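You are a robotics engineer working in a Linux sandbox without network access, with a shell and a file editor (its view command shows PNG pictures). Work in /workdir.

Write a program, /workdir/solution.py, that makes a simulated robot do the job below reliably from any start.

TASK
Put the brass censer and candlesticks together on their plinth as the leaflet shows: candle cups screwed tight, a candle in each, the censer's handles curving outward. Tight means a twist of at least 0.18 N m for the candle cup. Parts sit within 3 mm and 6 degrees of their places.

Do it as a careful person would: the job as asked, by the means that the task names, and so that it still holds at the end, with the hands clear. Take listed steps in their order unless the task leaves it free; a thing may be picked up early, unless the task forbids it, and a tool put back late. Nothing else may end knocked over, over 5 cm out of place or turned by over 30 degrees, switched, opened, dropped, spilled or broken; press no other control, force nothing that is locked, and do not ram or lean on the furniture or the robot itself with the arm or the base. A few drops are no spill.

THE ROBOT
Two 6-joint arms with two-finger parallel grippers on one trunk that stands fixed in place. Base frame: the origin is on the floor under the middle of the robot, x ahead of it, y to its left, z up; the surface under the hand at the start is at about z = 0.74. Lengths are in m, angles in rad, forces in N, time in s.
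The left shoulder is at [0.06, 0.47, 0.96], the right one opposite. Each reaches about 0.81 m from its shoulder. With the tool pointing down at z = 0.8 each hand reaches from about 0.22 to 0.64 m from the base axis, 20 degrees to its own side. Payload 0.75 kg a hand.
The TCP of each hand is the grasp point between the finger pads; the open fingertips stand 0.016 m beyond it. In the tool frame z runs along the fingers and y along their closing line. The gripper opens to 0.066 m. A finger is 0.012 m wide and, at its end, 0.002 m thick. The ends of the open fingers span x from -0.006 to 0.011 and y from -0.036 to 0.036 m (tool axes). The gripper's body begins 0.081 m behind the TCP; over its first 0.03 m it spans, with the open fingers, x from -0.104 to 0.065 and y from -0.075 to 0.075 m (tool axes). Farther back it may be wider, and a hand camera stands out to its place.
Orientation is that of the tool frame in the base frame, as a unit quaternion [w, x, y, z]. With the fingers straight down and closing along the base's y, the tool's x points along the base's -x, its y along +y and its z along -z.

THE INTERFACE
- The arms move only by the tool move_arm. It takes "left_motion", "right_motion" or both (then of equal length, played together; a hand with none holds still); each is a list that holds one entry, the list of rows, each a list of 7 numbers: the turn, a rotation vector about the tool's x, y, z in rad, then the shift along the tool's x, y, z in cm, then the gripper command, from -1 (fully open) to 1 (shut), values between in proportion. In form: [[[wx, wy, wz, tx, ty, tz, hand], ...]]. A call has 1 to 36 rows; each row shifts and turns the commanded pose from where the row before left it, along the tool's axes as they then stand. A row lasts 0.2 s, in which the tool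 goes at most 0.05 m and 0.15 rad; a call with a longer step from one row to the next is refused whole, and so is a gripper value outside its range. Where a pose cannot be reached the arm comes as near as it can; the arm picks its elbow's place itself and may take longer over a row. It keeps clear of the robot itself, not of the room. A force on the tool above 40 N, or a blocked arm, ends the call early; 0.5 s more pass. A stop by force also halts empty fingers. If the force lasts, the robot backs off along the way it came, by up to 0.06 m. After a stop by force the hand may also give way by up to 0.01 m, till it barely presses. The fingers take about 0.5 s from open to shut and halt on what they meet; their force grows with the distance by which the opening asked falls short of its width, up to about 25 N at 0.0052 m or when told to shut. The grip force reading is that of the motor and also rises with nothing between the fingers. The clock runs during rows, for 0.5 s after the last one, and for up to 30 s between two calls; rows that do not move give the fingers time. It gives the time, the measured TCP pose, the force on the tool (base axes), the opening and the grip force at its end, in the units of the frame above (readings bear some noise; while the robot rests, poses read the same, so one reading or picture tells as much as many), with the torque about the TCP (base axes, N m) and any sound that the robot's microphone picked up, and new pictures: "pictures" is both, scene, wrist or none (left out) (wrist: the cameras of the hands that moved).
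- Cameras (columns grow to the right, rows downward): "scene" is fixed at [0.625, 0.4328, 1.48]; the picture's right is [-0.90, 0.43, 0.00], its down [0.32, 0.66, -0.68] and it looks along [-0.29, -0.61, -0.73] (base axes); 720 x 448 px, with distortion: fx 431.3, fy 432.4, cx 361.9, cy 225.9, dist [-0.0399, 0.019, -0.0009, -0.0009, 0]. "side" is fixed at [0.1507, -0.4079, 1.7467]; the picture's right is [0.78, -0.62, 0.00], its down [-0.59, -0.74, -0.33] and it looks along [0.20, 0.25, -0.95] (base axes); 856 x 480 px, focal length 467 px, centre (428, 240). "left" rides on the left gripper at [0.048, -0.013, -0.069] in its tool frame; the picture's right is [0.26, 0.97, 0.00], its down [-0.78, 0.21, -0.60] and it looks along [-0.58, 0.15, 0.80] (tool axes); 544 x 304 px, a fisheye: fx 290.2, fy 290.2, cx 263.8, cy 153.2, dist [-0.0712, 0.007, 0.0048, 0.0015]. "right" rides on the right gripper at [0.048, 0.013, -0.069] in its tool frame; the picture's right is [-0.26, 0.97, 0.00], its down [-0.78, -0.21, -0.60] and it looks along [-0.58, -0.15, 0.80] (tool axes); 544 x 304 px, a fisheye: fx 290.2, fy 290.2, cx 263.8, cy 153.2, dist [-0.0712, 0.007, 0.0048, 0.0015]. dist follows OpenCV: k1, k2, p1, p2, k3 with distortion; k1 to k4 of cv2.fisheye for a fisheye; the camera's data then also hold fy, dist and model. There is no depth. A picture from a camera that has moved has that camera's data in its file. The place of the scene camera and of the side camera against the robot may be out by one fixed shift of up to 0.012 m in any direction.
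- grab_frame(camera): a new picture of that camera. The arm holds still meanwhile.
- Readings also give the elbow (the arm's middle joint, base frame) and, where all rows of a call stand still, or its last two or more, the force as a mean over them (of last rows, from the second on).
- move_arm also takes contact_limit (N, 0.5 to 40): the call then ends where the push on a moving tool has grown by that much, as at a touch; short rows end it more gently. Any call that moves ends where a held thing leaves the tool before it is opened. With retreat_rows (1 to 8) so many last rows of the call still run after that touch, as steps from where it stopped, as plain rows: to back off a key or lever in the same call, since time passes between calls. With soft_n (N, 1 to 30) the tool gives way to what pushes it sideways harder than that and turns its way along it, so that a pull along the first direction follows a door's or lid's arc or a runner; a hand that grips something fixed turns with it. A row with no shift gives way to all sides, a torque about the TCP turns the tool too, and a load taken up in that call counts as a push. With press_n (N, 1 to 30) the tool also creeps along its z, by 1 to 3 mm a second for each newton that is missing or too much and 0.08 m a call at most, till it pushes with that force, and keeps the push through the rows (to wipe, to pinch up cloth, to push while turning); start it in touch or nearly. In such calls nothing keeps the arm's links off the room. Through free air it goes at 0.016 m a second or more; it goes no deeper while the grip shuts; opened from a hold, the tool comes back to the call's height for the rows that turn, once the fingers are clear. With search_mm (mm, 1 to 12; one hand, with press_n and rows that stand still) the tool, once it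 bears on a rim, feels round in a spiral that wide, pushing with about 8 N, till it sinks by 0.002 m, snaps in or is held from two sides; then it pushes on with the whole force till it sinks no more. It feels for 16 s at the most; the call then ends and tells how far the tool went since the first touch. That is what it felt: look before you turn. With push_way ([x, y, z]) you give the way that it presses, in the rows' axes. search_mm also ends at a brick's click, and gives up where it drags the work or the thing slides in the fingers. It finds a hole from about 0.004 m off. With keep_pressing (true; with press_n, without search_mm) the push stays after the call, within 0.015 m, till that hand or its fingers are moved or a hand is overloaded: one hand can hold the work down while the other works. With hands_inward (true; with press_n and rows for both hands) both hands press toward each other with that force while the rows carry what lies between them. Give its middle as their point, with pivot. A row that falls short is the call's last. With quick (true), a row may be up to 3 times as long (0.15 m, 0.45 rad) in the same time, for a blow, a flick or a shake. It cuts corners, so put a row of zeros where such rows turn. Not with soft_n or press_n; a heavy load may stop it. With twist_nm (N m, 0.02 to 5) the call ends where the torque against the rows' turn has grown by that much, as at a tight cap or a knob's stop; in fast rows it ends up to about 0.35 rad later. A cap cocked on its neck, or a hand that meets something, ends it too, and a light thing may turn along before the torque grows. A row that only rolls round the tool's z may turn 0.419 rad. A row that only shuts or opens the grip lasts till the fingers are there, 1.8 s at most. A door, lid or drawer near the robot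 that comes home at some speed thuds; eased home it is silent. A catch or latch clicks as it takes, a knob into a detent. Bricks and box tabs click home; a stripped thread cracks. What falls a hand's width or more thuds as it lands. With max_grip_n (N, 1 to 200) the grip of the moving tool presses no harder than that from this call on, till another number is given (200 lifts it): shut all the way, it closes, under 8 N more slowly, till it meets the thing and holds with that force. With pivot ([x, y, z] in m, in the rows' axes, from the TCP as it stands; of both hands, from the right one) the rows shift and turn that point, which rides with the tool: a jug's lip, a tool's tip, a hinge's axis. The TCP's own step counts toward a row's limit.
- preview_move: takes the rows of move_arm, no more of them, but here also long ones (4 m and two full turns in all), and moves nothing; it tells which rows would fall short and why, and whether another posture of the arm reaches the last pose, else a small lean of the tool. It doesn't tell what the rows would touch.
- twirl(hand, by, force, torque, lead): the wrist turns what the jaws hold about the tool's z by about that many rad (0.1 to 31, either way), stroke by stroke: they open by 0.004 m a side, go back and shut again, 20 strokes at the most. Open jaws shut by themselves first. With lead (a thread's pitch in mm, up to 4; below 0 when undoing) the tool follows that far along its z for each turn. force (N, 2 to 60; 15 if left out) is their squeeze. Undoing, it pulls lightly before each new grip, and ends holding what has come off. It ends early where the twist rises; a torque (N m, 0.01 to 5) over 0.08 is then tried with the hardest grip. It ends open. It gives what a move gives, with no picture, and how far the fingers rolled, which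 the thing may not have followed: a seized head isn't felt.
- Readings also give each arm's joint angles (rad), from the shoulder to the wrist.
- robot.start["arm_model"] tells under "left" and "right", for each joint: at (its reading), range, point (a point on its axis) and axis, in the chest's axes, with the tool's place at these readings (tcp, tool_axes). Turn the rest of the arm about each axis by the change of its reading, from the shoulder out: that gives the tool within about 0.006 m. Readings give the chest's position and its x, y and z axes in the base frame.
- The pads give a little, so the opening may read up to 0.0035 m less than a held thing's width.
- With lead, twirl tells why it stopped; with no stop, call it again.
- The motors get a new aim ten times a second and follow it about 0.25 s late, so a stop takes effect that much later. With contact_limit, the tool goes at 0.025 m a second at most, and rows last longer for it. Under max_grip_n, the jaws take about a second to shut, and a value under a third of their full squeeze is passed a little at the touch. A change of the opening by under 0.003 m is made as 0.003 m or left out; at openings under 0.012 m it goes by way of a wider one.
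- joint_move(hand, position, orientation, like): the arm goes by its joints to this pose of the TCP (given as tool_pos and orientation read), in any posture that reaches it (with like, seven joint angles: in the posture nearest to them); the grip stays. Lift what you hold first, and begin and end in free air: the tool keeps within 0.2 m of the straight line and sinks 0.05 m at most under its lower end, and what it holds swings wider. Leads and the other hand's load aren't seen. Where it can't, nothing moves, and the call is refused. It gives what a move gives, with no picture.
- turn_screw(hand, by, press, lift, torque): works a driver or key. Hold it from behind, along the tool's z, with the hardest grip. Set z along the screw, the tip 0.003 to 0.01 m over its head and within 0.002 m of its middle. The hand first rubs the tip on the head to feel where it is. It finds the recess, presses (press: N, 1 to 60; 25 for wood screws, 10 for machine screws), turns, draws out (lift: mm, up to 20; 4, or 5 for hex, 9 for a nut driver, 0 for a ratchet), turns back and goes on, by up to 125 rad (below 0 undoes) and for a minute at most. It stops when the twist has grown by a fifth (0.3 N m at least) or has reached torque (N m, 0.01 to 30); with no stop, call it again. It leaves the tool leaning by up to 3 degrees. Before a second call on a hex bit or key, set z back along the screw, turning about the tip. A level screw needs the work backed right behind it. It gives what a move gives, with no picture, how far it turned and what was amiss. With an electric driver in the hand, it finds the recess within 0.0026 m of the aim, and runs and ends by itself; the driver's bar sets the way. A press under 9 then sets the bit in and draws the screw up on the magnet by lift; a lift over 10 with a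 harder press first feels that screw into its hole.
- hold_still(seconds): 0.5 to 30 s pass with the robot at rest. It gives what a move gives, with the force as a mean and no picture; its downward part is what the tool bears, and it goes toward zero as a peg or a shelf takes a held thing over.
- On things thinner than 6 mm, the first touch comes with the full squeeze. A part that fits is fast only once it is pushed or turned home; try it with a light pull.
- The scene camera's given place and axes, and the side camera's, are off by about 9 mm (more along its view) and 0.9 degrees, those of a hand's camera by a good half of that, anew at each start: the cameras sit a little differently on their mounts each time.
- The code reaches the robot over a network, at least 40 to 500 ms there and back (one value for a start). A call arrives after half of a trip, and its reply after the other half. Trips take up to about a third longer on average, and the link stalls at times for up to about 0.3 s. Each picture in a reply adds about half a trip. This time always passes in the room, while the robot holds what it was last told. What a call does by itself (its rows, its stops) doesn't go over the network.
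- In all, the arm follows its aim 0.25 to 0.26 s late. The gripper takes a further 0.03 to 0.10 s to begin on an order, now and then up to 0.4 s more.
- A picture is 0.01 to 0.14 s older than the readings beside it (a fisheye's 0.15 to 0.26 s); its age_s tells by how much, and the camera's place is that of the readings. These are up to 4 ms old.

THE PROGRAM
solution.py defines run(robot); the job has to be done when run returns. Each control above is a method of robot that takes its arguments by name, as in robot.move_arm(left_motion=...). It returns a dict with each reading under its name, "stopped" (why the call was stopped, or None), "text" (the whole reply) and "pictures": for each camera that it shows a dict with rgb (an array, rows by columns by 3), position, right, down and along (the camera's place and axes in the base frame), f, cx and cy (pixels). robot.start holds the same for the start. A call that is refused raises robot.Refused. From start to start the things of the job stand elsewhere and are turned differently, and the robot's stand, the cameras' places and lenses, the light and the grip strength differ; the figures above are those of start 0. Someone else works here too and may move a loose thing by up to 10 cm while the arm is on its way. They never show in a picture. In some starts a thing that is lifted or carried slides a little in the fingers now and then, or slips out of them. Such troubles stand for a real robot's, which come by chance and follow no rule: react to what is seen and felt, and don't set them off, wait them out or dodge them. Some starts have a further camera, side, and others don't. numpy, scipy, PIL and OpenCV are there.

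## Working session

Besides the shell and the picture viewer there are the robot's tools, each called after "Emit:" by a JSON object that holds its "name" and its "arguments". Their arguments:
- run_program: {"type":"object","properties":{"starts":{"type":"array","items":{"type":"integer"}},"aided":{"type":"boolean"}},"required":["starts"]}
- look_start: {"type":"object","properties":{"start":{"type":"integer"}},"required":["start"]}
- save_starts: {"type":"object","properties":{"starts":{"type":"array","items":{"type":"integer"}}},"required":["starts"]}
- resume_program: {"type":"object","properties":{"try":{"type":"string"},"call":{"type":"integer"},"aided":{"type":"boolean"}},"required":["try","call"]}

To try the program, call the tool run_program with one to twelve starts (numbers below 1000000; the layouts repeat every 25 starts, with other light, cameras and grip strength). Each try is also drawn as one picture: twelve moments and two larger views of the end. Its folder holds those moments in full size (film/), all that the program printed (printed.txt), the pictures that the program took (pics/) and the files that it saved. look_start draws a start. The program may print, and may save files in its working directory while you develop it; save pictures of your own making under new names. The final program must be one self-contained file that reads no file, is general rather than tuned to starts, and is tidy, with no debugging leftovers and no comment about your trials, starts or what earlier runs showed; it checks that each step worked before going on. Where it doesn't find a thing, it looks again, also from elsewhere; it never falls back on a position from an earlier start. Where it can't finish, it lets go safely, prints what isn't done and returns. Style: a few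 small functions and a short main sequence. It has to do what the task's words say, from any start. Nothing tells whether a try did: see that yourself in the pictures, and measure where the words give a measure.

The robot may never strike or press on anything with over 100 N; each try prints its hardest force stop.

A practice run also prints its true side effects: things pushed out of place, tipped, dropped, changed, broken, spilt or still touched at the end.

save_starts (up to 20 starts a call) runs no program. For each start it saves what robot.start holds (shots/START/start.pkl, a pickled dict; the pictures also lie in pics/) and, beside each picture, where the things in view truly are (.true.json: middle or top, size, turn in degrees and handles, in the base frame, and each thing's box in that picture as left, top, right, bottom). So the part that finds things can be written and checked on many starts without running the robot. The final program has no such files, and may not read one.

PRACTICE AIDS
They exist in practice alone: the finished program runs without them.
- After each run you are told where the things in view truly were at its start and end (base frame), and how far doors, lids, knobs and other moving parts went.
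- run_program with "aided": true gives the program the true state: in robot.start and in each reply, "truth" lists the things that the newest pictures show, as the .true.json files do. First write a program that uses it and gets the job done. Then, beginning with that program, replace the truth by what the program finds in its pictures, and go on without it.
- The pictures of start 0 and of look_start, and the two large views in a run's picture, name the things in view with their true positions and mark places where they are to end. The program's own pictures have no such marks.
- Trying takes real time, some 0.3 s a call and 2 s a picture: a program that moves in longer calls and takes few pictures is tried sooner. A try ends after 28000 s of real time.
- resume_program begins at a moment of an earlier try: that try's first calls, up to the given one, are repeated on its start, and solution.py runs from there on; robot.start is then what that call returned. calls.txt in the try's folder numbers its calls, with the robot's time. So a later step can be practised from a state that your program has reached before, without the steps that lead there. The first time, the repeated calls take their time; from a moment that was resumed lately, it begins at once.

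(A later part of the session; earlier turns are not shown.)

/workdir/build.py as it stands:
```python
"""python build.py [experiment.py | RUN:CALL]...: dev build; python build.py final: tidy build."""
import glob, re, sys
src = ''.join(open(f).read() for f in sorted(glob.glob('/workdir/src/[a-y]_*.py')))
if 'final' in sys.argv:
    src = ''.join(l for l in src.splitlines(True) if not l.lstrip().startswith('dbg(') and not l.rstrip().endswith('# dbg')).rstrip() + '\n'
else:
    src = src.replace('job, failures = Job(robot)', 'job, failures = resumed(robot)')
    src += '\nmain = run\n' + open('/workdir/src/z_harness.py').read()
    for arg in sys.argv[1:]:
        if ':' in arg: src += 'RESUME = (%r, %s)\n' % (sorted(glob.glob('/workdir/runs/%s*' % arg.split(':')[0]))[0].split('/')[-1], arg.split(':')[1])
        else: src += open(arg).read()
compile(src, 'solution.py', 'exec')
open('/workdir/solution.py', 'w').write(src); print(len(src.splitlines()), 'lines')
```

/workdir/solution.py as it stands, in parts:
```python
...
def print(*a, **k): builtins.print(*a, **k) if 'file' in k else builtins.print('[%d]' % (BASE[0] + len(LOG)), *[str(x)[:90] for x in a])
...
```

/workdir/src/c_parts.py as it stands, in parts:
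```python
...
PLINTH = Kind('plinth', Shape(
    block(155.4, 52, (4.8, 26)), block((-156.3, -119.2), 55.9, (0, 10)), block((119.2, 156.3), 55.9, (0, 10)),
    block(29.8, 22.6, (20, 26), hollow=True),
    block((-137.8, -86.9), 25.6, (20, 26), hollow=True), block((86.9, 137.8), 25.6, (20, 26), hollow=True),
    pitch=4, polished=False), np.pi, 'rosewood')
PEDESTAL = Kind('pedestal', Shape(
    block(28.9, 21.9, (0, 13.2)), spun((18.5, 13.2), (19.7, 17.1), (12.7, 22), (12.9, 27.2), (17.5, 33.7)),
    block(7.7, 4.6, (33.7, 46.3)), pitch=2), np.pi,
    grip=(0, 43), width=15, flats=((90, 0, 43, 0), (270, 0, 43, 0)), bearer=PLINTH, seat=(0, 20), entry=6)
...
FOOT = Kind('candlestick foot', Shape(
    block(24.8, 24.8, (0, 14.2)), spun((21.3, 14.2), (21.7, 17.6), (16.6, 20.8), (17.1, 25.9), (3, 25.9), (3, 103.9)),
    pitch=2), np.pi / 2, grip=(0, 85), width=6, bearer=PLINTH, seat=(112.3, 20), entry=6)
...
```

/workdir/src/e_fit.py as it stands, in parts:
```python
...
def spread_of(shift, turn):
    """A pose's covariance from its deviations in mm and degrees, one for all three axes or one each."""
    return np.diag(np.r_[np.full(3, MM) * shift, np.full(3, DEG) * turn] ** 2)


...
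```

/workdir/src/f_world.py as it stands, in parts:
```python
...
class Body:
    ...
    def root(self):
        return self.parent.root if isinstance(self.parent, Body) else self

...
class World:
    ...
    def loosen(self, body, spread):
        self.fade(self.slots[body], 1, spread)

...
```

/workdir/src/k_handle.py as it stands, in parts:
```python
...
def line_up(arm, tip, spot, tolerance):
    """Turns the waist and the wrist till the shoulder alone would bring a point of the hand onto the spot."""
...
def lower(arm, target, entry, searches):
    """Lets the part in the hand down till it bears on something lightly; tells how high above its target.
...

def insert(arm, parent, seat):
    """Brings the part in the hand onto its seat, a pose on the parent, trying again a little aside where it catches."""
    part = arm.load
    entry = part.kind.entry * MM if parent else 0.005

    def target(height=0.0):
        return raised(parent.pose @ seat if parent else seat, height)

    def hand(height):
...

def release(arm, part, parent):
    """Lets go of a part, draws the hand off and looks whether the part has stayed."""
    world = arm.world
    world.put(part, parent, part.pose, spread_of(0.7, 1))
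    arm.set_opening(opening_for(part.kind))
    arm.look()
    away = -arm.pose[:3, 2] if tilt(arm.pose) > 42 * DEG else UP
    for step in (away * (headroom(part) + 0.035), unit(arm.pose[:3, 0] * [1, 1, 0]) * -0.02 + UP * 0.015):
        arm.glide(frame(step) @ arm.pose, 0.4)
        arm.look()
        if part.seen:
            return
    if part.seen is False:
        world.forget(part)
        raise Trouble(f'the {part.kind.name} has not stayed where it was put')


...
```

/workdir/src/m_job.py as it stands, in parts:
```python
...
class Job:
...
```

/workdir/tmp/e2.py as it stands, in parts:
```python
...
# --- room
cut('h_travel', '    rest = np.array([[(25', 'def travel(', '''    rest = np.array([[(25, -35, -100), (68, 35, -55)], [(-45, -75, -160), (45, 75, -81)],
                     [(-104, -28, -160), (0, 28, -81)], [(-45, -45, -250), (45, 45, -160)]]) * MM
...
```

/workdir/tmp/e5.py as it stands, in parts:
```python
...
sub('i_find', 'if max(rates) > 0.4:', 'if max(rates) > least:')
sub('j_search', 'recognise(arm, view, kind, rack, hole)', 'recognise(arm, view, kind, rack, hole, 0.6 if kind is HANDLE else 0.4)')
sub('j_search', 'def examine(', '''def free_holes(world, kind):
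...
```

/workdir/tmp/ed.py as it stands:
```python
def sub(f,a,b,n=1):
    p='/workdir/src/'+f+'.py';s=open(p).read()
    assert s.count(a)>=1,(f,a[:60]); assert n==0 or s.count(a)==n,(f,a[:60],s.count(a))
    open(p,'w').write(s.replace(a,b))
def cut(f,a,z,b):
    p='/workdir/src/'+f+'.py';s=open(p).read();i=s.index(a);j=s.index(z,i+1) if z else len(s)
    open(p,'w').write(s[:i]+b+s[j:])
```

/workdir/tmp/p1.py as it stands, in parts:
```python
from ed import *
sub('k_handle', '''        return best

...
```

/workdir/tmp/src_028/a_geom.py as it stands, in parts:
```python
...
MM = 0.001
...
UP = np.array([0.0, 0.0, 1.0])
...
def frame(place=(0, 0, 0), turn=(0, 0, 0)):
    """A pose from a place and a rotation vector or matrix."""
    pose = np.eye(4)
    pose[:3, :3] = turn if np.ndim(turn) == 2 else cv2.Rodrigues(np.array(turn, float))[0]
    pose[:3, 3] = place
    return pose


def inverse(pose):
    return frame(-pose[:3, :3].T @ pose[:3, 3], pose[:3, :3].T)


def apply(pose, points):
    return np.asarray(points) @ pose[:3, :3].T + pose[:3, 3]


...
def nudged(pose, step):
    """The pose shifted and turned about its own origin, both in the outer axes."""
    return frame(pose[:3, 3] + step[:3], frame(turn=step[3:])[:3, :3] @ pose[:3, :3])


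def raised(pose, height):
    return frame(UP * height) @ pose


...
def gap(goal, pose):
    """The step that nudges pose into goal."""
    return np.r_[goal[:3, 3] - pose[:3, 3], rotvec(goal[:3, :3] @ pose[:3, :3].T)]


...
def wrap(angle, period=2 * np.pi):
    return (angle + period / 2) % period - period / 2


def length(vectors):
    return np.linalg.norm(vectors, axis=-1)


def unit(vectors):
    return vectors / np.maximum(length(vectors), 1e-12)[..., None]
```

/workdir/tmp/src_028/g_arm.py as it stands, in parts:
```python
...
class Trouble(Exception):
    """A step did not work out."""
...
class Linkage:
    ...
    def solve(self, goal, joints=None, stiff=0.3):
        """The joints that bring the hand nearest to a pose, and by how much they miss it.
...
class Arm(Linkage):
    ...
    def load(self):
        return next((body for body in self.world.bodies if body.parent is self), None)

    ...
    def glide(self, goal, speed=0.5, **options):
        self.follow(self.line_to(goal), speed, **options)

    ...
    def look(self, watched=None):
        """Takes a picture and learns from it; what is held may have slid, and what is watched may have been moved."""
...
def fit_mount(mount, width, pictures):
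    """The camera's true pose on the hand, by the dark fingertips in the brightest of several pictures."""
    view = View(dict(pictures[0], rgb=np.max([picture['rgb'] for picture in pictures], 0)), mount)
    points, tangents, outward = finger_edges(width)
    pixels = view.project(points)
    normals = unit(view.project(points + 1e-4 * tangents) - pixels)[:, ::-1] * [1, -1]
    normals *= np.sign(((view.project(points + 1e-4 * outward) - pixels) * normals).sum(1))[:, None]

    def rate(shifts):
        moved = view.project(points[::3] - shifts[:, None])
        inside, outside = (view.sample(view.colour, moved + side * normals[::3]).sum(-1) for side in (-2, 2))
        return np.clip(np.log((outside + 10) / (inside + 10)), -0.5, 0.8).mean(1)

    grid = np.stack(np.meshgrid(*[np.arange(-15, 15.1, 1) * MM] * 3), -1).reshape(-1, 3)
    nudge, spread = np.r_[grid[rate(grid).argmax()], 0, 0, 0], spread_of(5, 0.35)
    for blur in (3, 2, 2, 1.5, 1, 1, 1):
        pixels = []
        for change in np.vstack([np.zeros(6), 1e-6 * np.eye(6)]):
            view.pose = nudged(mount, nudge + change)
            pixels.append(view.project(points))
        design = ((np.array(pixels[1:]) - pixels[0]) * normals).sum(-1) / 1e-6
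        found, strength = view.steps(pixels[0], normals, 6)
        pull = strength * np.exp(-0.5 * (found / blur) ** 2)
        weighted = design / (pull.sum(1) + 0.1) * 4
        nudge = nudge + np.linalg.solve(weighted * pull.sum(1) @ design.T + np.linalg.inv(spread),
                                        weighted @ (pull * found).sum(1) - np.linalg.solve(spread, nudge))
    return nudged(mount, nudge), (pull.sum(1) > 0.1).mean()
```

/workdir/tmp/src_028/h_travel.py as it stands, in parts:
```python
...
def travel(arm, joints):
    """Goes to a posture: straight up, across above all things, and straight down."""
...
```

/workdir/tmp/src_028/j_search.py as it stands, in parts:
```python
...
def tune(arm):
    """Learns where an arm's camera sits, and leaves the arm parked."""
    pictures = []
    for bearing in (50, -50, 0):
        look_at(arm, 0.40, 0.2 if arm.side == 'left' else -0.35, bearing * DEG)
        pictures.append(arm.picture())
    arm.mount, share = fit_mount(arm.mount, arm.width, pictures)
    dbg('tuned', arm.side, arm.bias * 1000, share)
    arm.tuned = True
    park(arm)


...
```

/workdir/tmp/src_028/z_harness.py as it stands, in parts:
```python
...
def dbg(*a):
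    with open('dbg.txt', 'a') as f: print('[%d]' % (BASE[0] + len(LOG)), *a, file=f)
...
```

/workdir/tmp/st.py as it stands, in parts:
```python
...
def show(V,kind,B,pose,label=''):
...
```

```bash
cd /workdir; cat src/a_geom.py src/b_shape.py src/d_view.py; python build.py final; awk 'length>120{print NR": "length}' solution.py; python -m pyflakes solution.py 2>&1 | head; wc -l solution.py
```

```text
"""Puts the brass altar set together on its plinth, in the leaflet's order.

The hand cameras do the measuring: the edges of known shapes are fitted to each picture, and one
filter keeps the parts' places together with the errors of the arms' readings.
"""
from dataclasses import dataclass
from itertools import product

import cv2
import numpy as np
from scipy.linalg import block_diag
from scipy.spatial import ConvexHull, KDTree
from scipy.spatial.transform import Rotation

MM = 0.001
DEG = np.pi / 180
UP = np.array([0.0, 0.0, 1.0])


# ---------------------------------------------------------------- poses

def frame(place=(0, 0, 0), turn=(0, 0, 0)):
    """A pose from a place and a rotation vector or matrix."""
    pose = np.eye(4)
    pose[:3, :3] = turn if np.ndim(turn) == 2 else cv2.Rodrigues(np.array(turn, float))[0]
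    pose[:3, 3] = place
    return pose


def inverse(pose):
    return frame(-pose[:3, :3].T @ pose[:3, 3], pose[:3, :3].T)


def apply(pose, points):
    return np.asarray(points) @ pose[:3, :3].T + pose[:3, 3]


def rotvec(matrix):
    return Rotation.from_matrix(matrix).as_rotvec()


def nudged(pose, step):
    """The pose shifted and turned about its own origin, both in the outer axes."""
    return frame(pose[:3, 3] + step[:3], frame(turn=step[3:])[:3, :3] @ pose[:3, :3])


def raised(pose, height):
    return frame(UP * height) @ pose


def turned(pose, period):
    """The pose turned about its z by each multiple of the period, or finely all round."""
    return [pose @ frame(turn=UP * turn) for turn in np.arange(0, 2 * np.pi - 0.1, period or 15 * DEG)]


def gap(goal, pose):
    """The step that nudges pose into goal."""
    return np.r_[goal[:3, 3] - pose[:3, 3], rotvec(goal[:3, :3] @ pose[:3, :3].T)]


def turn_onto(start, end):
    """The least rotation that brings one direction onto another."""
    return Rotation.align_vectors([end], [start])[0].as_matrix()


def heading(pose):
    return np.arctan2(pose[1, 0], pose[0, 0])


def lean(pose):
    return np.arccos(np.clip(pose[2, 2], -1, 1))


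def wrap(angle, period=2 * np.pi):
    return (angle + period / 2) % period - period / 2


def length(vectors):
    return np.linalg.norm(vectors, axis=-1)


def unit(vectors):
    return vectors / np.maximum(length(vectors), 1e-12)[..., None]


# ---------------------------------------------------------------- shapes

class Solid:
    """A counter-clockwise outline (mm), spun about z or, given a depth range, drawn out along y."""
    CELL = 0.25 * MM

    def __init__(self, outline, depth=None, hollow=False):
        self.corners = np.array(outline, float) * MM
        self.depth = None if depth is None else np.array(depth, float) * MM
        self.hollow = hollow
        self.sides = np.roll(self.corners, -1, 0) - self.corners
        self.normals = unit(self.sides)[:, ::-1] * [1, -1]
        self.origin = self.corners.min(0) - 2 * MM
        self.raster = None

    def holds(self, points, margin):
        """Which points lie inside by more than the margin."""
        if self.raster is None:
            cells = (self.corners - self.origin) / self.CELL
            image = np.zeros(np.int32(cells.max(0) + 9)[::-1], np.uint8)
            cv2.fillPoly(image, [np.int32(np.round(cells * 16))], 1, shift=4)
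            if self.depth is None and self.corners[:, 0].min() == 0:
                image[:, :9] = image[:, 9:10]
            inner, outer = (cv2.distanceTransform(m, cv2.DIST_L2, 3) for m in (image, 1 - image))
            self.raster = np.where(image, inner - 1, -outer) * self.CELL
        x, y, z = np.moveaxis(points, -1, 0)
        across = np.hypot(x, y) if self.depth is None else x
        rows, cols = (np.clip((v - o) / self.CELL + 0.5, 0, n - 1).astype(int)
                      for v, o, n in zip((z, across), self.origin[::-1], self.raster.shape))
        inside = self.raster[rows, cols] > margin
        if self.depth is not None:
            inside &= (y > self.depth[0] + margin) & (y < self.depth[1] - margin)
        return inside

    def edges(self, pitch):
        """Rows of (point, tangent, the two faces' normals) along all edges."""
        def spread(size):
            count = max(1, int(size / pitch + 0.3))
            return (np.arange(count)[:, None] + 0.5) / count

        def lift(pair, y=0.0):
            return np.array([pair[0], y, pair[1]])

        rows, along_y = [], np.array([0.0, 1.0, 0.0])
        for i, corner in enumerate(self.corners):
            before, after = self.normals[i - 1], self.normals[i]
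            if self.depth is not None:
                near, far = self.depth
                rows.append((lift(corner, near) + spread(far - near) * along_y * (far - near),
                             along_y, lift(before), lift(after)))
                for y, sign in ((near, -1), (far, 1)):
                    rows.append((lift(corner, y) + spread(length(self.sides[i])) * lift(self.sides[i]),
                                 unit(lift(self.sides[i])), sign * along_y, lift(after)))
            elif corner[0] > 0:
                angle = 2 * np.pi * spread(max(2 * np.pi * corner[0], 12 * pitch))
                out = np.hstack([np.cos(angle), np.sin(angle), 0 * angle])
                rows.append((out * corner[0] + UP * corner[1], np.cross(UP, out),
                             out * before[0] + UP * before[1], out * after[0] + UP * after[1]))
        edges = np.concatenate([np.stack(np.broadcast_arrays(*row), 1) for row in rows])
        edges[:, 2:] *= -1 if self.hollow else 1
        return edges

    def bands(self, pitch):
        """Rows of (radius, height, the normal's radial and upward part) over a spun solid's outside."""
        rows = [np.zeros((0, 4))]
        for corner, side, normal in zip(self.corners, self.sides, self.normals):
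            if self.depth is None and normal[0] > 0.05:
                count = max(1, int(length(side) / pitch + 0.3))
                places = corner + (np.arange(count)[:, None] + 0.5) / count * side
                rows.append(np.c_[places, np.tile(normal, (count, 1))])
        return np.concatenate(rows)


def block(x, y, z, hollow=False):
    """A box from its ranges (mm); a single number stands for a range about zero."""
    x, y = ((-v, v) if np.isscalar(v) else v for v in (x, y))
    return Solid([(x[0], z[0]), (x[1], z[0]), (x[1], z[1]), (x[0], z[1])], y, hollow)


class Shape:
    """A union of solids with pockets, which can tell what edges it shows to an eye.

    A polished face does not show where it is seen at a grazing angle, since it then mirrors what lies behind.
    """

    def __init__(self, *solids, pitch=1.5, polished=True):
        self.solids, self.pitch, self.grazing = solids, pitch * MM, 0.11 * polished
        self.all_edges = np.concatenate([s.edges(self.pitch) for s in solids])
        self.bands = np.concatenate([s.bands(self.pitch) for s in solids])
        self.low, self.high = self.all_edges[:, 0].min(0), self.all_edges[:, 0].max(0)
        self.size, self.middle = length(self.high - self.low), (self.low + self.high) / 2
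        self.dots = np.unique(np.round(self.all_edges[:, 0] / (4 * MM)), axis=0, return_index=True)[1]
        self.dots, self.real = self.all_edges[self.dots, 0], None

    def holds(self, points, margin=0.25 * MM):
        inside = np.zeros(points.shape[:-1], bool)
        for solid in self.solids:
            inside = inside & ~solid.holds(points, -margin) if solid.hollow else inside | solid.holds(points, margin)
        return inside

    def edges(self):
        """The solids' edges without those that lie flat on, or inside, the whole."""
        if self.real is None:
            point, _, first, second = np.moveaxis(self.all_edges, 1, 0)
            ring = np.linspace(0, 2 * np.pi, 24, endpoint=False)[:, None, None] + 0.13
            around = np.cos(ring) * first + np.sin(ring) * np.cross(self.all_edges[:, 1], first)
            filled = self.holds(point + 1.2 * MM * around, 0).mean(0)
            sharp = (first * second).sum(1) < 0.5
            self.real = (filled > 0) & (filled < 0.9) & ~(sharp & (abs(filled - 0.5) < 0.09))
        return self.all_edges[self.real]

    def outline(self, eye):
        """Points, tangents, outward directions, and which of them are contours and which are creases."""
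        point, tangent, first, second = np.moveaxis(self.edges(), 1, 0)
        facing = [(n * unit(eye - point)).sum(1) > self.grazing for n in (first, second)]
        contour = facing[0] != facing[1]
        crease = facing[0] & facing[1] & ((first * second).sum(1) < (0.7 if len(self.bands) else 0.98))
        parts = [(point, tangent, first + second, contour, crease)]
        radius, height, outward, upward = self.bands.T
        cosine = (radius - upward * (eye[2] - height) / outward) / max(np.hypot(*eye[:2]), 1e-6)
        for sign in (-1, 1):
            angle = np.arctan2(eye[1], eye[0]) + sign * np.arccos(np.clip(cosine, -1, 1))
            out = np.c_[np.cos(angle), np.sin(angle), 0 * angle]
            parts.append((out * radius[:, None] + np.outer(height, UP), np.outer(outward, UP) - out * upward[:, None],
                          out * outward[:, None] + np.outer(upward, UP), abs(cosine) < 1, np.zeros(len(out), bool)))
        return [np.concatenate(column) for column in zip(*parts)]

    def hides(self, eye, points, margin=0.25 * MM):
        """Which points this shape hides from the eye; all in the shape's own frame."""
        rays = eye - points
        with np.errstate(divide='ignore', invalid='ignore'):
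            ends = (np.array([self.low, self.high])[:, None] - points) / rays
        enter, leave = np.maximum(ends.min(0).max(1), 0), np.minimum(ends.max(0).min(1), 1)
        hit = enter < leave
        if hit.any():
            steps = enter[hit, None] + (leave - enter)[hit, None] * np.linspace(0.1, 1, 40) ** 1.6
            hit[hit] = self.holds(points[hit, None] + steps[..., None] * rays[hit, None], margin).any(1)
        return hit


# ---------------------------------------------------------------- pictures

def ramp(value, zero, one):
    return np.clip((value - zero) / (one - zero), 0, 1)


def matter_maps(colour):
    """For each material, how much each pixel looks like it."""
    red, green, blue = np.moveaxis(colour + 4, -1, 0)
    warm, yellow = np.log(red / green), np.log(green / blue)
    brass = np.maximum(ramp(yellow, 0.55, 0.75), ramp(green, 238, 252))
    wood = ramp(yellow, 0.12, 0.25) * ramp(warm, 0.55, 0.4)
    table = np.percentile(green[wood > 0.9], 70) if (wood > 0.9).any() else 1
    return dict(brass=cv2.morphologyEx(brass, cv2.MORPH_CLOSE, np.ones((3, 3))),
                wax=ramp(warm, 0.5, 1.15) * ramp(yellow, 0.7, 0.5),
                wood=wood * ramp(yellow, 0.75, 0.6),
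                rosewood=np.maximum(1 - wood, ramp(green / np.float32(table), 0.6, 0.4)),
                cloth=ramp(warm, 0.2, 0.35) * ramp(yellow, 0.28, 0.2),
                paper=ramp(np.maximum(warm, yellow), 0.2, 0.14) * ramp(green / np.float32(table), 0.7, 0.85))


class View:
    """A picture with its lens, its colour gradients and the camera's pose as far as it is known."""

    def __init__(self, picture, pose):
        self.lens, self.pose, self.fingers = picture, pose, None
        self.colour = cv2.GaussianBlur(picture['rgb'].astype(np.float32), (0, 0), 0.7)
        self.slopes = [cv2.Scharr(self.colour, -1, *order, scale=1 / 32) for order in ((1, 0), (0, 1))]
        self.matter = matter_maps(self.colour)
        self.size = np.array(self.colour.shape[1::-1])

    @property
    def eye(self):
        return self.pose[:3, 3]

    def project(self, points):
        """The pixels at which points show."""
        lens = self.lens
        points = (points - self.eye) @ self.pose[:3, :3]
        off_axis = np.maximum(length(points[..., :2]), 1e-9)
        angle = np.arctan2(off_axis, points[..., 2])
        bent = angle * np.polyval([*lens['dist'][::-1], 1], np.minimum(angle, 1.3) ** 2)
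        return points[..., :2] * (bent / off_axis)[..., None] * [lens['f'], lens['fy']] + [lens['cx'], lens['cy']]

    def sample(self, image, pixels):
        pixels = pixels.astype(np.float32)
        return cv2.remap(image, pixels, None, cv2.INTER_LINEAR, borderMode=cv2.BORDER_REPLICATE)

    def shows(self, points):
        pixels = self.project(points)
        return ((pixels > 4) & (pixels < self.size - 5)).all(-1)

    def contrast(self, pixels, normals):
        """How strongly the colour changes along the normals."""
        across, down = (self.sample(slope, pixels) for slope in self.slopes)
        return length(across * normals[..., :1] + down * normals[..., 1:])

    def steps(self, pixels, normals, reach):
        """Edges on the normal through each pixel: offsets, and strengths from 0 to 1."""
        offsets = np.arange(-reach - 1, reach + 1.01, 0.5)
        line = pixels[:, None] + offsets[:, None] * normals[:, None]
        aside = normals[:, None, ::-1] * [1, -1]
        profile = sum(self.contrast(line + shift * aside, normals[:, None]) for shift in (-1.2, 0, 1.2)) / 3
        before, middle, after = profile[:, :-2], profile[:, 1:-1], profile[:, 2:]
        peak = (middle > before) & (middle >= after)
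        shift = 0.25 * (before - after) / np.minimum(before - 2 * middle + after, -1e-6)
        strength = np.maximum(middle - 2.5, 0)
        strength = peak * strength / (strength + 8)
        best = np.argsort(-strength, 1)[:, :6]
        return [np.take_along_axis(a, best, 1) for a in (offsets[1:-1] + np.clip(shift, -0.5, 0.5), strength)]


2008 lines
1056: 125
1388: 121
python3.13: No module named pyflakes
2008 solution.py
```

```bash
cd /workdir; sed -n '1056p;1388p' solution.py; cat > tmp/unused.py <<'EOF'
import ast,re,collections
src=open('/workdir/solution.py').read(); t=ast.parse(src)
loads=collections.Counter()
for n in ast.walk(t):
    if isinstance(n,ast.Name) and isinstance(n.ctx,ast.Load): loads[n.id]+=1
    if isinstance(n,ast.Attribute) and isinstance(n.ctx,ast.Load): loads[n.attr]+=1
for n in ast.walk(t):
    if isinstance(n,(ast.FunctionDef,ast.ClassDef)) and not loads[n.name] and not n.name.startswith('__'): print('unused def',n.name)
    if isinstance(n,ast.Attribute) and isinstance(n.ctx,ast.Store) and not loads[n.attr]: print('unused attr',n.attr,n.lineno)
    if isinstance(n,ast.FunctionDef):
        L={x.id for x in ast.walk(n) if isinstance(x,ast.Name) and isinstance(x.ctx,ast.Load)}
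        for x in ast.walk(n):
            if isinstance(x,ast.Name) and isinstance(x.ctx,ast.Store) and x.id not in L and x.id!='_': print('unused local',n.name,x.id)
        for a in n.args.args:
            if a.arg not in L and a.arg!='self': print('unused arg',n.name,a.arg)
        if n.end_lineno-n.lineno>26: print('long',n.name,n.end_lineno-n.lineno)
for n in t.body:
    if isinstance(n,ast.Assign):
        for x in ast.walk(n):
            if isinstance(x,ast.Name) and isinstance(x.ctx,ast.Store) and not loads[x.id]: print('unused global',x.id)
EOF
python tmp/unused.py; grep -n "dbg\|pickle\|open(\|savez" solution.py
```

```text
    """Boxes that hold the camera, the gripper's body, the wrist and the fingers, as pairs of corners in the hand's frame."""
        for x, y, bearing in ground.lookouts + draws.normal(size=(len(ground.lookouts), 3)) * scatter * [0.02, 0.03, 25]:
unused def wrap
unused local tune share
long insert 34
unused def run
```

```bash
cd /workdir; cat > tmp/p.py <<'EOF'
from ed import *
cut('a_geom','def wrap(','def length(','')
sub('j_search',"""    arm.mount, share = fit_mount(arm.mount, arm.width, pictures)
    dbg('tuned', arm.side, arm.bias * 1000, share)
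    arm.tuned = True
""","""    arm.mount, arm.tuned = fit_mount(arm.mount, arm.width, pictures), True
""")
sub('g_arm',"return nudged(mount, nudge), (pull.sum(1) > 0.1).mean()","return nudged(mount, nudge)")
sub('h_travel',"Boxes that hold the camera, the gripper's body, the wrist and the fingers, as pairs of corners in the hand's frame.","Boxes round the camera, the gripper's body, the wrist and the fingers, as corner pairs in the hand's frame.")
sub('j_search',"""        for x, y, bearing in ground.lookouts + draws.normal(size=(len(ground.lookouts), 3)) * scatter * [0.02, 0.03, 25]:
""","""        for x, y, bearing in draws.normal(ground.lookouts, scatter * np.array([0.02, 0.03, 25])):
""")
cut('k_handle','def insert(','def release(','''def make_sure_of(arm, bearer, near):
    """Looks whether the thing that is to take a part is still there; from near by it has to show."""
    arm.look(bearer)
    sights = [body.seen for body in arm.world.bodies if bearer and body.root is bearer.root]
    if bearer and (bearer.gone or not any(sights) and (False in sights or near)):
        bearer.root.doubted = True
        raise Trouble(f'the {bearer.kind.name} is not where it was')


def insert(arm, parent, seat):
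    """Brings the part in the hand onto its seat, a pose on the parent, trying again a little aside where it catches."""
    part = arm.load
    entry = part.kind.entry * MM if parent else 0.005

    def target(height=0.0):
        return raised(parent.pose @ seat if parent else seat, height)

    def hand(height):
        return target(height) @ inverse(part.local)

    back = frame(unit(hand(0)[:3, 0] * [1, 1, 0]) * -0.015)
    travel(arm, arm.solve(back @ hand(entry + 0.04), stiff=0.1)[0])
    for height, near in ((0.022, False), (0.012, True)):
        make_sure_of(arm, parent, near)
        arm.glide(hand(entry + height), 0.3)
    for attempt in range(14):
        aside = frame(turn=UP * 2.4 * attempt)[:3, 0] * 0.5 * MM * np.sqrt(max(0, attempt - 1))
        arm.look()
        arm.glide(frame(aside) @ hand(entry + 0.005), 0.3)
        if parent:
            arm.look()
            line_up(arm, part.local[:3, 3], target(entry)[:3, 3] + aside, 0.5 * MM)
        height = lower(arm, target(), entry if parent else -np.inf, 2 if parent and parent.kind is FOOT else 0)
        arm.look()
        dbg('lowered', part.kind.name, attempt, gap(part.pose, target()) * U)
        if not parent or height < 0.003:
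            return
        arm.glide(hand(entry + 0.012), 0.3, free=False)
        arm.world.loosen(parent, spread_of((0.2, 0.2, 0), (0, 0, 0.1)))
    parent.root.doubted = True
    raise Trouble(f'the {part.kind.name} does not go in')


''')
EOF
cd tmp && python p.py && cd ..
cat > tmp/shift2.py <<'EOF'
# practice only: a plinth believed elsewhere, and a part let go on the edge of its recess
ORDER = ORDER[:7]
SHIFTED = []
def dice(robot): return np.random.default_rng(int(abs(robot.start['left_tool_pos'][0] * 1e4) + abs(robot.start['right_tool_pos'][1] * 1e4)))
def shift(world, body, rng):
    others = np.concatenate([b.dots for b in world.bodies if b.root is not body and not isinstance(b.parent, Arm)])[:, :2]
    for _ in range(300):
        a = rng.uniform(0, 6.28); step = np.r_[rng.uniform(.03, .1) * np.array([np.cos(a), np.sin(a)]), 0, 0, 0, rng.uniform(-.4, .4)]
        pose = nudged(body.pose, step); dots = apply(pose, body.kind.shape.dots)[:, :2]
        if KDTree(others).query(dots)[0].min() > .02 and .25 < pose[0, 3] < .54 and pose[1, 3] > -.66:
            body.local = pose; dbg('PRACTICE SHIFT', body.kind.name, step * U); return
_insert = insert
def insert(arm, parent, seat):
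    rng = dice(arm.robot); rng.random(9)
    if parent and parent.root.kind is PLINTH and PLINTH not in SHIFTED and arm.load.kind is rng.choice(ORDER):
        SHIFTED.append(PLINTH); shift(arm.world, parent.root, rng)
    elif parent and arm.load.kind in (PEDESTAL, FOOT) and arm.load.kind not in SHIFTED and parent.kind is PLINTH:
        SHIFTED.append(arm.load.kind); seat = frame((0, .0028, .005)) @ seat; dbg('PRACTICE EDGE', arm.load.kind.name)
    _insert(arm, parent, seat)
Job.check = lambda self: None
EOF
python build.py tmp/shift2.py; python - <<'EOF'
import numpy as np
d=np.random.default_rng(3); print(d.normal(((0.36,-0.2,0),(0.4,.1,80)),0*np.array([.02,.03,25])))
EOF
```

```text
2111 lines
[[ 0.36 -0.2   0.  ]
 [ 0.4   0.1  80.  ]]
```

Emit:
{"name": "run_program", "arguments": {"starts": [140,143,144,156,145,135]}}

```text
start 140: the program ran to its end; ended at 2656 s after 1297 calls; force stops 0; side effects: none; picture: runs/029_start140/film.png
truly, at the start (base frame, m): rosewood plinth middle [0.438, -0.189, 0.753], turned 98.0 degrees; candlestick foot middle [0.318, 0.175, 0.796], turned -90.0 degrees; candlestick stem middle [0.493, 0.201, 0.772], turned -90.0 degrees; drip pan middle [0.401, 0.176, 0.75], turned -90.0 degrees; red candle middle [0.542, 0.151, 0.777], turned -90.0 degrees; candlestick foot middle [0.319, 0.065, 0.796], turned -90.0 degrees; candlestick stem middle [0.494, 0.041, 0.772], turned -90.0 degrees; drip pan middle [0.402, 0.066, 0.75], turned -90.0 degrees; red candle middle [0.542, 0.091, 0.777], turned -90.0 degrees; censer pedestal middle [0.335, -0.465, 0.767], turned -108.0 degrees; censer bowl middle [0.395, -0.598, 0.769], turned 11.0 degrees; censer handle middle [0.405, -0.451, 0.776], turned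 -91.0 degrees; censer handle middle [0.465, -0.451, 0.776], turned -91.0 degrees; censer lid middle [0.505, -0.561, 0.765], turned 94.0 degrees; lotus bud finial middle [0.313, -0.559, 0.76], turned 135.0 degrees; candle cup middle [0.479, 0.146, 0.758], turned -90.0 degrees
truly, at the end (base frame, m): rosewood plinth middle [0.438, -0.189, 0.753], turned 99.0 degrees; candlestick foot middle [0.455, -0.299, 0.812], turned 99.0 degrees; candlestick stem middle [0.455, -0.3, 0.815], turned 168.0 degrees; drip pan middle [0.402, 0.176, 0.75], turned -89.0 degrees; red candle middle [0.543, 0.153, 0.777], turned -89.0 degrees; candlestick foot middle [0.421, -0.078, 0.812], turned -171.0 degrees; candlestick stem middle [0.422, -0.078, 0.815], turned 48.0 degrees; drip pan middle [0.405, 0.066, 0.75], turned -89.0 degrees; red candle middle [0.544, 0.093, 0.777], turned -90.0 degrees; censer pedestal middle [0.437, -0.19, 0.783], turned -81.0 degrees; censer bowl middle [0.437, -0.19, 0.819], turned 98.0 degrees; censer handle middle [0.43, -0.143, 0.844], turned 98.0 degrees; censer handle middle [0.444, -0.237, 0.844], turned -82.0 degrees; censer lid middle [0.436, -0.19, 0.859], turned 173.0 degrees; lotus bud finial middle [0.436, -0.191, 0.885], turned 159.0 degrees; candle cup middle [0.48, 0.147, 0.758], turned -89.0 degrees
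[148] the pedestal does not sit in its place
[458] the lid has left the fingers
[666] the candlestick foot does not sit in its place
[893] the stem has not stayed where it was put
[988] the candlestick foot is not where it was
[1184] the stem has left the fingers
[1297] real 2129 s, cpu 108 s, calls 1297

start 143: the program ran to its end; ended at 2812 s after 1390 calls; force stops 0; side effects: none; picture: runs/029_start143/film.png
truly, at the start (base frame, m): rosewood plinth middle [0.418, -0.233, 0.753], turned -37.0 degrees; candlestick foot middle [0.275, 0.115, 0.796], turned -90.0 degrees; candlestick stem middle [0.45, 0.14, 0.772], turned -90.0 degrees; drip pan middle [0.358, 0.115, 0.75], turned -90.0 degrees; red candle middle [0.498, 0.09, 0.777], turned -90.0 degrees; candlestick foot middle [0.275, 0.005, 0.796], turned -90.0 degrees; candlestick stem middle [0.45, -0.02, 0.772], turned -90.0 degrees; drip pan middle [0.358, 0.005, 0.75], turned -90.0 degrees; red candle middle [0.498, 0.03, 0.777], turned -90.0 degrees; censer pedestal middle [0.28, -0.505, 0.767], turned -90.0 degrees; censer bowl middle [0.367, -0.632, 0.769], turned 179.0 degrees; censer handle middle [0.37, -0.498, 0.776], turned -90.0 degrees; censer handle middle [0.43, -0.498, 0.776], turned -90.0 degrees; censer lid middle [0.455, -0.6, 0.765], turned -90.0 degrees; lotus bud finial middle [0.455, -0.666, 0.76], turned 80.0 degrees; candle cup middle [0.435, 0.085, 0.758], turned -90.0 degrees
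truly, at the end (base frame, m): rosewood plinth middle [0.418, -0.233, 0.753], turned -37.0 degrees; candlestick foot middle [0.507, -0.3, 0.812], turned -127.0 degrees; candlestick stem middle [0.234, -0.112, 0.753], turned -179.0 degrees; drip pan middle [0.368, 0.103, 0.75], turned -91.0 degrees; red candle middle [0.508, 0.076, 0.777], turned -91.0 degrees; candlestick foot middle [0.328, -0.166, 0.812], turned -37.0 degrees; candlestick stem middle [0.328, -0.167, 0.815], turned -163.0 degrees; drip pan middle [0.367, -0.007, 0.75], turned -91.0 degrees; red candle middle [0.507, 0.016, 0.777], turned -91.0 degrees; censer pedestal middle [0.417, -0.233, 0.783], turned -37.0 degrees; censer bowl middle [0.417, -0.233, 0.819], turned -38.0 degrees; censer handle middle [0.379, -0.204, 0.844], turned 142.0 degrees; censer handle middle [0.454, -0.262, 0.844], turned -38.0 degrees; censer lid middle [0.416, -0.234, 0.859], turned -24.0 degrees; lotus bud finial middle [0.416, -0.234, 0.885], turned 145.0 degrees; candle cup middle [0.445, 0.072, 0.758], turned -92.0 degrees
[156] the pedestal does not sit in its place
[273] the pedestal has left the fingers
[496] the bowl has left the fingers
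[771] the candlestick foot does not sit in its place
[969] the candlestick foot is not where it was
[1082] the stem has left the fingers
[1122] the stem is not between the fingers
[1160] the stem is not between the fingers
[1244] the stem is not between the fingers
[1291] the stem is not between the fingers
[1338] the stem is not between the fingers
[1385] the stem is not between the fingers
[1390] Not done: stem
[1390] real 2240 s, cpu 162 s, calls 1390

start 144: the program ran to its end; ended at 1366 s after 586 calls; force stops 1, the hardest at 58 N; side effects: none; picture: runs/029_start144/film.png
truly, at the start (base frame, m): rosewood plinth middle [0.339, -0.187, 0.753], turned -91.0 degrees; candlestick foot middle [0.325, 0.165, 0.796], turned -90.0 degrees; candlestick stem middle [0.5, 0.19, 0.772], turned -90.0 degrees; drip pan middle [0.408, 0.165, 0.75], turned -90.0 degrees; red candle middle [0.548, 0.14, 0.777], turned -90.0 degrees; candlestick foot middle [0.325, 0.055, 0.796], turned -90.0 degrees; candlestick stem middle [0.5, 0.03, 0.772], turned -90.0 degrees; drip pan middle [0.408, 0.055, 0.75], turned -90.0 degrees; red candle middle [0.548, 0.08, 0.777], turned -90.0 degrees; censer pedestal middle [0.529, -0.468, 0.767], turned -87.0 degrees; censer bowl middle [0.398, -0.566, 0.769], turned -7.0 degrees; censer handle middle [0.42, -0.448, 0.776], turned -90.0 degrees; censer handle middle [0.48, -0.448, 0.776], turned -90.0 degrees; censer lid middle [0.505, -0.55, 0.765], turned -90.0 degrees; lotus bud finial middle [0.304, -0.53, 0.76], turned 0.0 degrees; candle cup middle [0.485, 0.135, 0.758], turned -90.0 degrees
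truly, at the end (base frame, m): rosewood plinth middle [0.339, -0.187, 0.753], turned -91.0 degrees; candlestick foot middle [0.325, 0.165, 0.796], turned -90.0 degrees; candlestick stem middle [0.5, 0.19, 0.772], turned -90.0 degrees; drip pan middle [0.408, 0.165, 0.75], turned -90.0 degrees; red candle middle [0.548, 0.14, 0.777], turned -90.0 degrees; candlestick foot middle [0.325, 0.055, 0.796], turned -90.0 degrees; candlestick stem middle [0.5, 0.03, 0.772], turned -90.0 degrees; drip pan middle [0.408, 0.055, 0.75], turned -90.0 degrees; red candle middle [0.548, 0.08, 0.777], turned -90.0 degrees; censer pedestal middle [0.334, -0.191, 0.789], turned -91.0 degrees; censer bowl middle [0.398, -0.566, 0.769], turned -7.0 degrees; censer handle middle [0.42, -0.448, 0.776], turned -90.0 degrees; censer handle middle [0.48, -0.448, 0.776], turned -90.0 degrees; censer lid middle [0.505, -0.55, 0.765], turned -90.0 degrees; lotus bud finial middle [0.304, -0.53, 0.76], turned 0.0 degrees; candle cup middle [0.485, 0.135, 0.758], turned -90.0 degrees
[163] the pedestal does not sit in its place
[322] the right arm was stopped in row 6 (right hand): the force on the tool passed its limit at
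[377] cannot find the plinth
[430] cannot find the plinth
[482] cannot find the plinth
[534] cannot find the plinth
[586] cannot find the plinth
[586] Not done: pedestal, bowl, handle, lid, finial, candlestick foot, stem
[586] real 848 s, cpu 74 s, calls 586

start 156: the program ran to its end; ended at 2233 s after 1283 calls; force stops 0; side effects: none; picture: runs/029_start156/film.png
truly, at the start (base frame, m): rosewood plinth middle [0.377, -0.181, 0.753], turned 77.0 degrees; candlestick foot middle [0.32, 0.183, 0.796], turned -91.0 degrees; candlestick stem middle [0.496, 0.205, 0.772], turned -91.0 degrees; drip pan middle [0.403, 0.182, 0.75], turned -91.0 degrees; red candle middle [0.543, 0.155, 0.777], turned -91.0 degrees; candlestick foot middle [0.319, 0.073, 0.796], turned -91.0 degrees; candlestick stem middle [0.494, 0.046, 0.772], turned -91.0 degrees; drip pan middle [0.402, 0.072, 0.75], turned -91.0 degrees; red candle middle [0.542, 0.095, 0.777], turned -91.0 degrees; censer pedestal middle [0.323, -0.501, 0.767], turned -112.0 degrees; censer bowl middle [0.4, -0.55, 0.769], turned -90.0 degrees; censer handle middle [0.42, -0.448, 0.776], turned -90.0 degrees; censer handle middle [0.48, -0.448, 0.776], turned -90.0 degrees; censer lid middle [0.484, -0.55, 0.765], turned 135.0 degrees; lotus bud finial middle [0.52, -0.45, 0.76], turned 155.0 degrees; candle cup middle [0.48, 0.15, 0.758], turned -91.0 degrees
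truly, at the end (base frame, m): rosewood plinth middle [0.377, -0.181, 0.753], turned 77.0 degrees; candlestick foot middle [0.35, -0.291, 0.812], turned 167.0 degrees; candlestick stem middle [0.35, -0.291, 0.815], turned -92.0 degrees; drip pan middle [0.401, 0.183, 0.75], turned -91.0 degrees; red candle middle [0.541, 0.156, 0.777], turned -91.0 degrees; candlestick foot middle [0.403, -0.072, 0.812], turned 166.0 degrees; candlestick stem middle [0.403, -0.072, 0.815], turned 139.0 degrees; drip pan middle [0.4, 0.073, 0.75], turned -91.0 degrees; red candle middle [0.54, 0.096, 0.777], turned -91.0 degrees; censer pedestal middle [0.377, -0.182, 0.783], turned -103.0 degrees; censer bowl middle [0.376, -0.182, 0.819], turned -103.0 degrees; censer handle middle [0.387, -0.136, 0.844], turned 77.0 degrees; censer handle middle [0.365, -0.229, 0.844], turned -103.0 degrees; censer lid middle [0.376, -0.182, 0.859], turned -179.0 degrees; lotus bud finial middle [0.376, -0.182, 0.885], turned -159.0 degrees; candle cup middle [0.478, 0.152, 0.758], turned -91.0 degrees
[149] the pedestal does not sit in its place
[589] the candlestick foot has left the fingers
[647] the plinth is not where it was
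[787] the candlestick foot does not sit in its place
[1086] the stem has left the fingers
[1283] real 1899 s, cpu 101 s, calls 1283

start 145: the program ran to its end; ended at 1953 s after 1143 calls; force stops 0; side effects: none; picture: runs/029_start145/film.png
truly, at the start (base frame, m): rosewood plinth middle [0.439, -0.257, 0.753], turned 105.0 degrees; candlestick foot middle [0.275, 0.115, 0.796], turned -90.0 degrees; candlestick stem middle [0.45, 0.14, 0.772], turned -90.0 degrees; drip pan middle [0.358, 0.115, 0.75], turned -90.0 degrees; red candle middle [0.498, 0.09, 0.777], turned -90.0 degrees; candlestick foot middle [0.275, 0.005, 0.796], turned -90.0 degrees; candlestick stem middle [0.45, -0.02, 0.772], turned -90.0 degrees; drip pan middle [0.358, 0.005, 0.75], turned -90.0 degrees; red candle middle [0.498, 0.03, 0.777], turned -90.0 degrees; censer pedestal middle [0.28, -0.505, 0.767], turned -90.0 degrees; censer bowl middle [0.35, -0.6, 0.769], turned -90.0 degrees; censer handle middle [0.37, -0.498, 0.776], turned -90.0 degrees; censer handle middle [0.43, -0.498, 0.776], turned -90.0 degrees; censer lid middle [0.445, -0.57, 0.765], turned -99.0 degrees; lotus bud finial middle [0.285, -0.643, 0.76], turned -103.0 degrees; candle cup middle [0.435, 0.085, 0.758], turned -90.0 degrees
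truly, at the end (base frame, m): rosewood plinth middle [0.438, -0.257, 0.753], turned 105.0 degrees; candlestick foot middle [0.466, -0.366, 0.812], turned -165.0 degrees; candlestick stem middle [0.467, -0.366, 0.815], turned -81.0 degrees; drip pan middle [0.358, 0.115, 0.75], turned -90.0 degrees; red candle middle [0.498, 0.09, 0.777], turned -90.0 degrees; candlestick foot middle [0.411, -0.148, 0.812], turned -75.0 degrees; candlestick stem middle [0.411, -0.148, 0.815], turned -171.0 degrees; drip pan middle [0.358, 0.005, 0.75], turned -90.0 degrees; red candle middle [0.498, 0.03, 0.777], turned -90.0 degrees; censer pedestal middle [0.438, -0.257, 0.783], turned -76.0 degrees; censer bowl middle [0.438, -0.257, 0.819], turned -78.0 degrees; censer handle middle [0.428, -0.211, 0.844], turned 102.0 degrees; censer handle middle [0.448, -0.304, 0.844], turned -78.0 degrees; censer lid middle [0.437, -0.258, 0.859], turned -55.0 degrees; lotus bud finial middle [0.436, -0.258, 0.885], turned -46.0 degrees; candle cup middle [0.435, 0.085, 0.758], turned -90.0 degrees
[192] the pedestal does not sit in its place
[529] the lid is not where it was
[662] the candlestick foot does not sit in its place
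[1143] real 1719 s, cpu 73 s, calls 1143

start 135: the program ran to its end; ended at 2079 s after 1127 calls; force stops 0; side effects: none; picture: runs/029_start135/film.png
truly, at the start (base frame, m): rosewood plinth middle [0.52, -0.242, 0.753], turned 4.0 degrees; candlestick foot middle [0.375, 0.165, 0.796], turned -90.0 degrees; candlestick stem middle [0.55, 0.19, 0.772], turned -90.0 degrees; drip pan middle [0.458, 0.165, 0.75], turned -90.0 degrees; red candle middle [0.598, 0.14, 0.777], turned -90.0 degrees; candlestick foot middle [0.375, 0.055, 0.796], turned -90.0 degrees; candlestick stem middle [0.55, 0.03, 0.772], turned -90.0 degrees; drip pan middle [0.458, 0.055, 0.75], turned -90.0 degrees; red candle middle [0.598, 0.08, 0.777], turned -90.0 degrees; censer pedestal middle [0.368, -0.474, 0.767], turned -86.0 degrees; censer bowl middle [0.372, -0.621, 0.769], turned 77.0 degrees; censer handle middle [0.457, -0.461, 0.776], turned -86.0 degrees; censer handle middle [0.517, -0.457, 0.776], turned -86.0 degrees; censer lid middle [0.532, -0.598, 0.765], turned 2.0 degrees; lotus bud finial middle [0.517, -0.504, 0.76], turned -139.0 degrees; candle cup middle [0.535, 0.135, 0.758], turned -90.0 degrees
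truly, at the end (base frame, m): rosewood plinth middle [0.519, -0.242, 0.753], turned 4.0 degrees; candlestick foot middle [0.631, -0.235, 0.812], turned -176.0 degrees; candlestick stem middle [0.631, -0.236, 0.815], turned -139.0 degrees; drip pan middle [0.458, 0.166, 0.75], turned -90.0 degrees; red candle middle [0.598, 0.141, 0.777], turned -90.0 degrees; candlestick foot middle [0.408, -0.249, 0.812], turned 94.0 degrees; candlestick stem middle [0.408, -0.249, 0.815], turned 131.0 degrees; drip pan middle [0.458, 0.056, 0.75], turned -90.0 degrees; red candle middle [0.598, 0.081, 0.777], turned -90.0 degrees; censer pedestal middle [0.519, -0.242, 0.783], turned 4.0 degrees; censer bowl middle [0.519, -0.242, 0.819], turned -173.0 degrees; censer handle middle [0.472, -0.248, 0.844], turned -173.0 degrees; censer handle middle [0.567, -0.237, 0.844], turned 7.0 degrees; censer lid middle [0.519, -0.243, 0.859], turned 37.0 degrees; lotus bud finial middle [0.519, -0.243, 0.885], turned -45.0 degrees; candle cup middle [0.535, 0.136, 0.758], turned -90.0 degrees
[143] the pedestal does not sit in its place
[659] the plinth is not where it was
[731] the candlestick foot does not sit in its place
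[1127] real 1730 s, cpu 79 s, calls 1127
```

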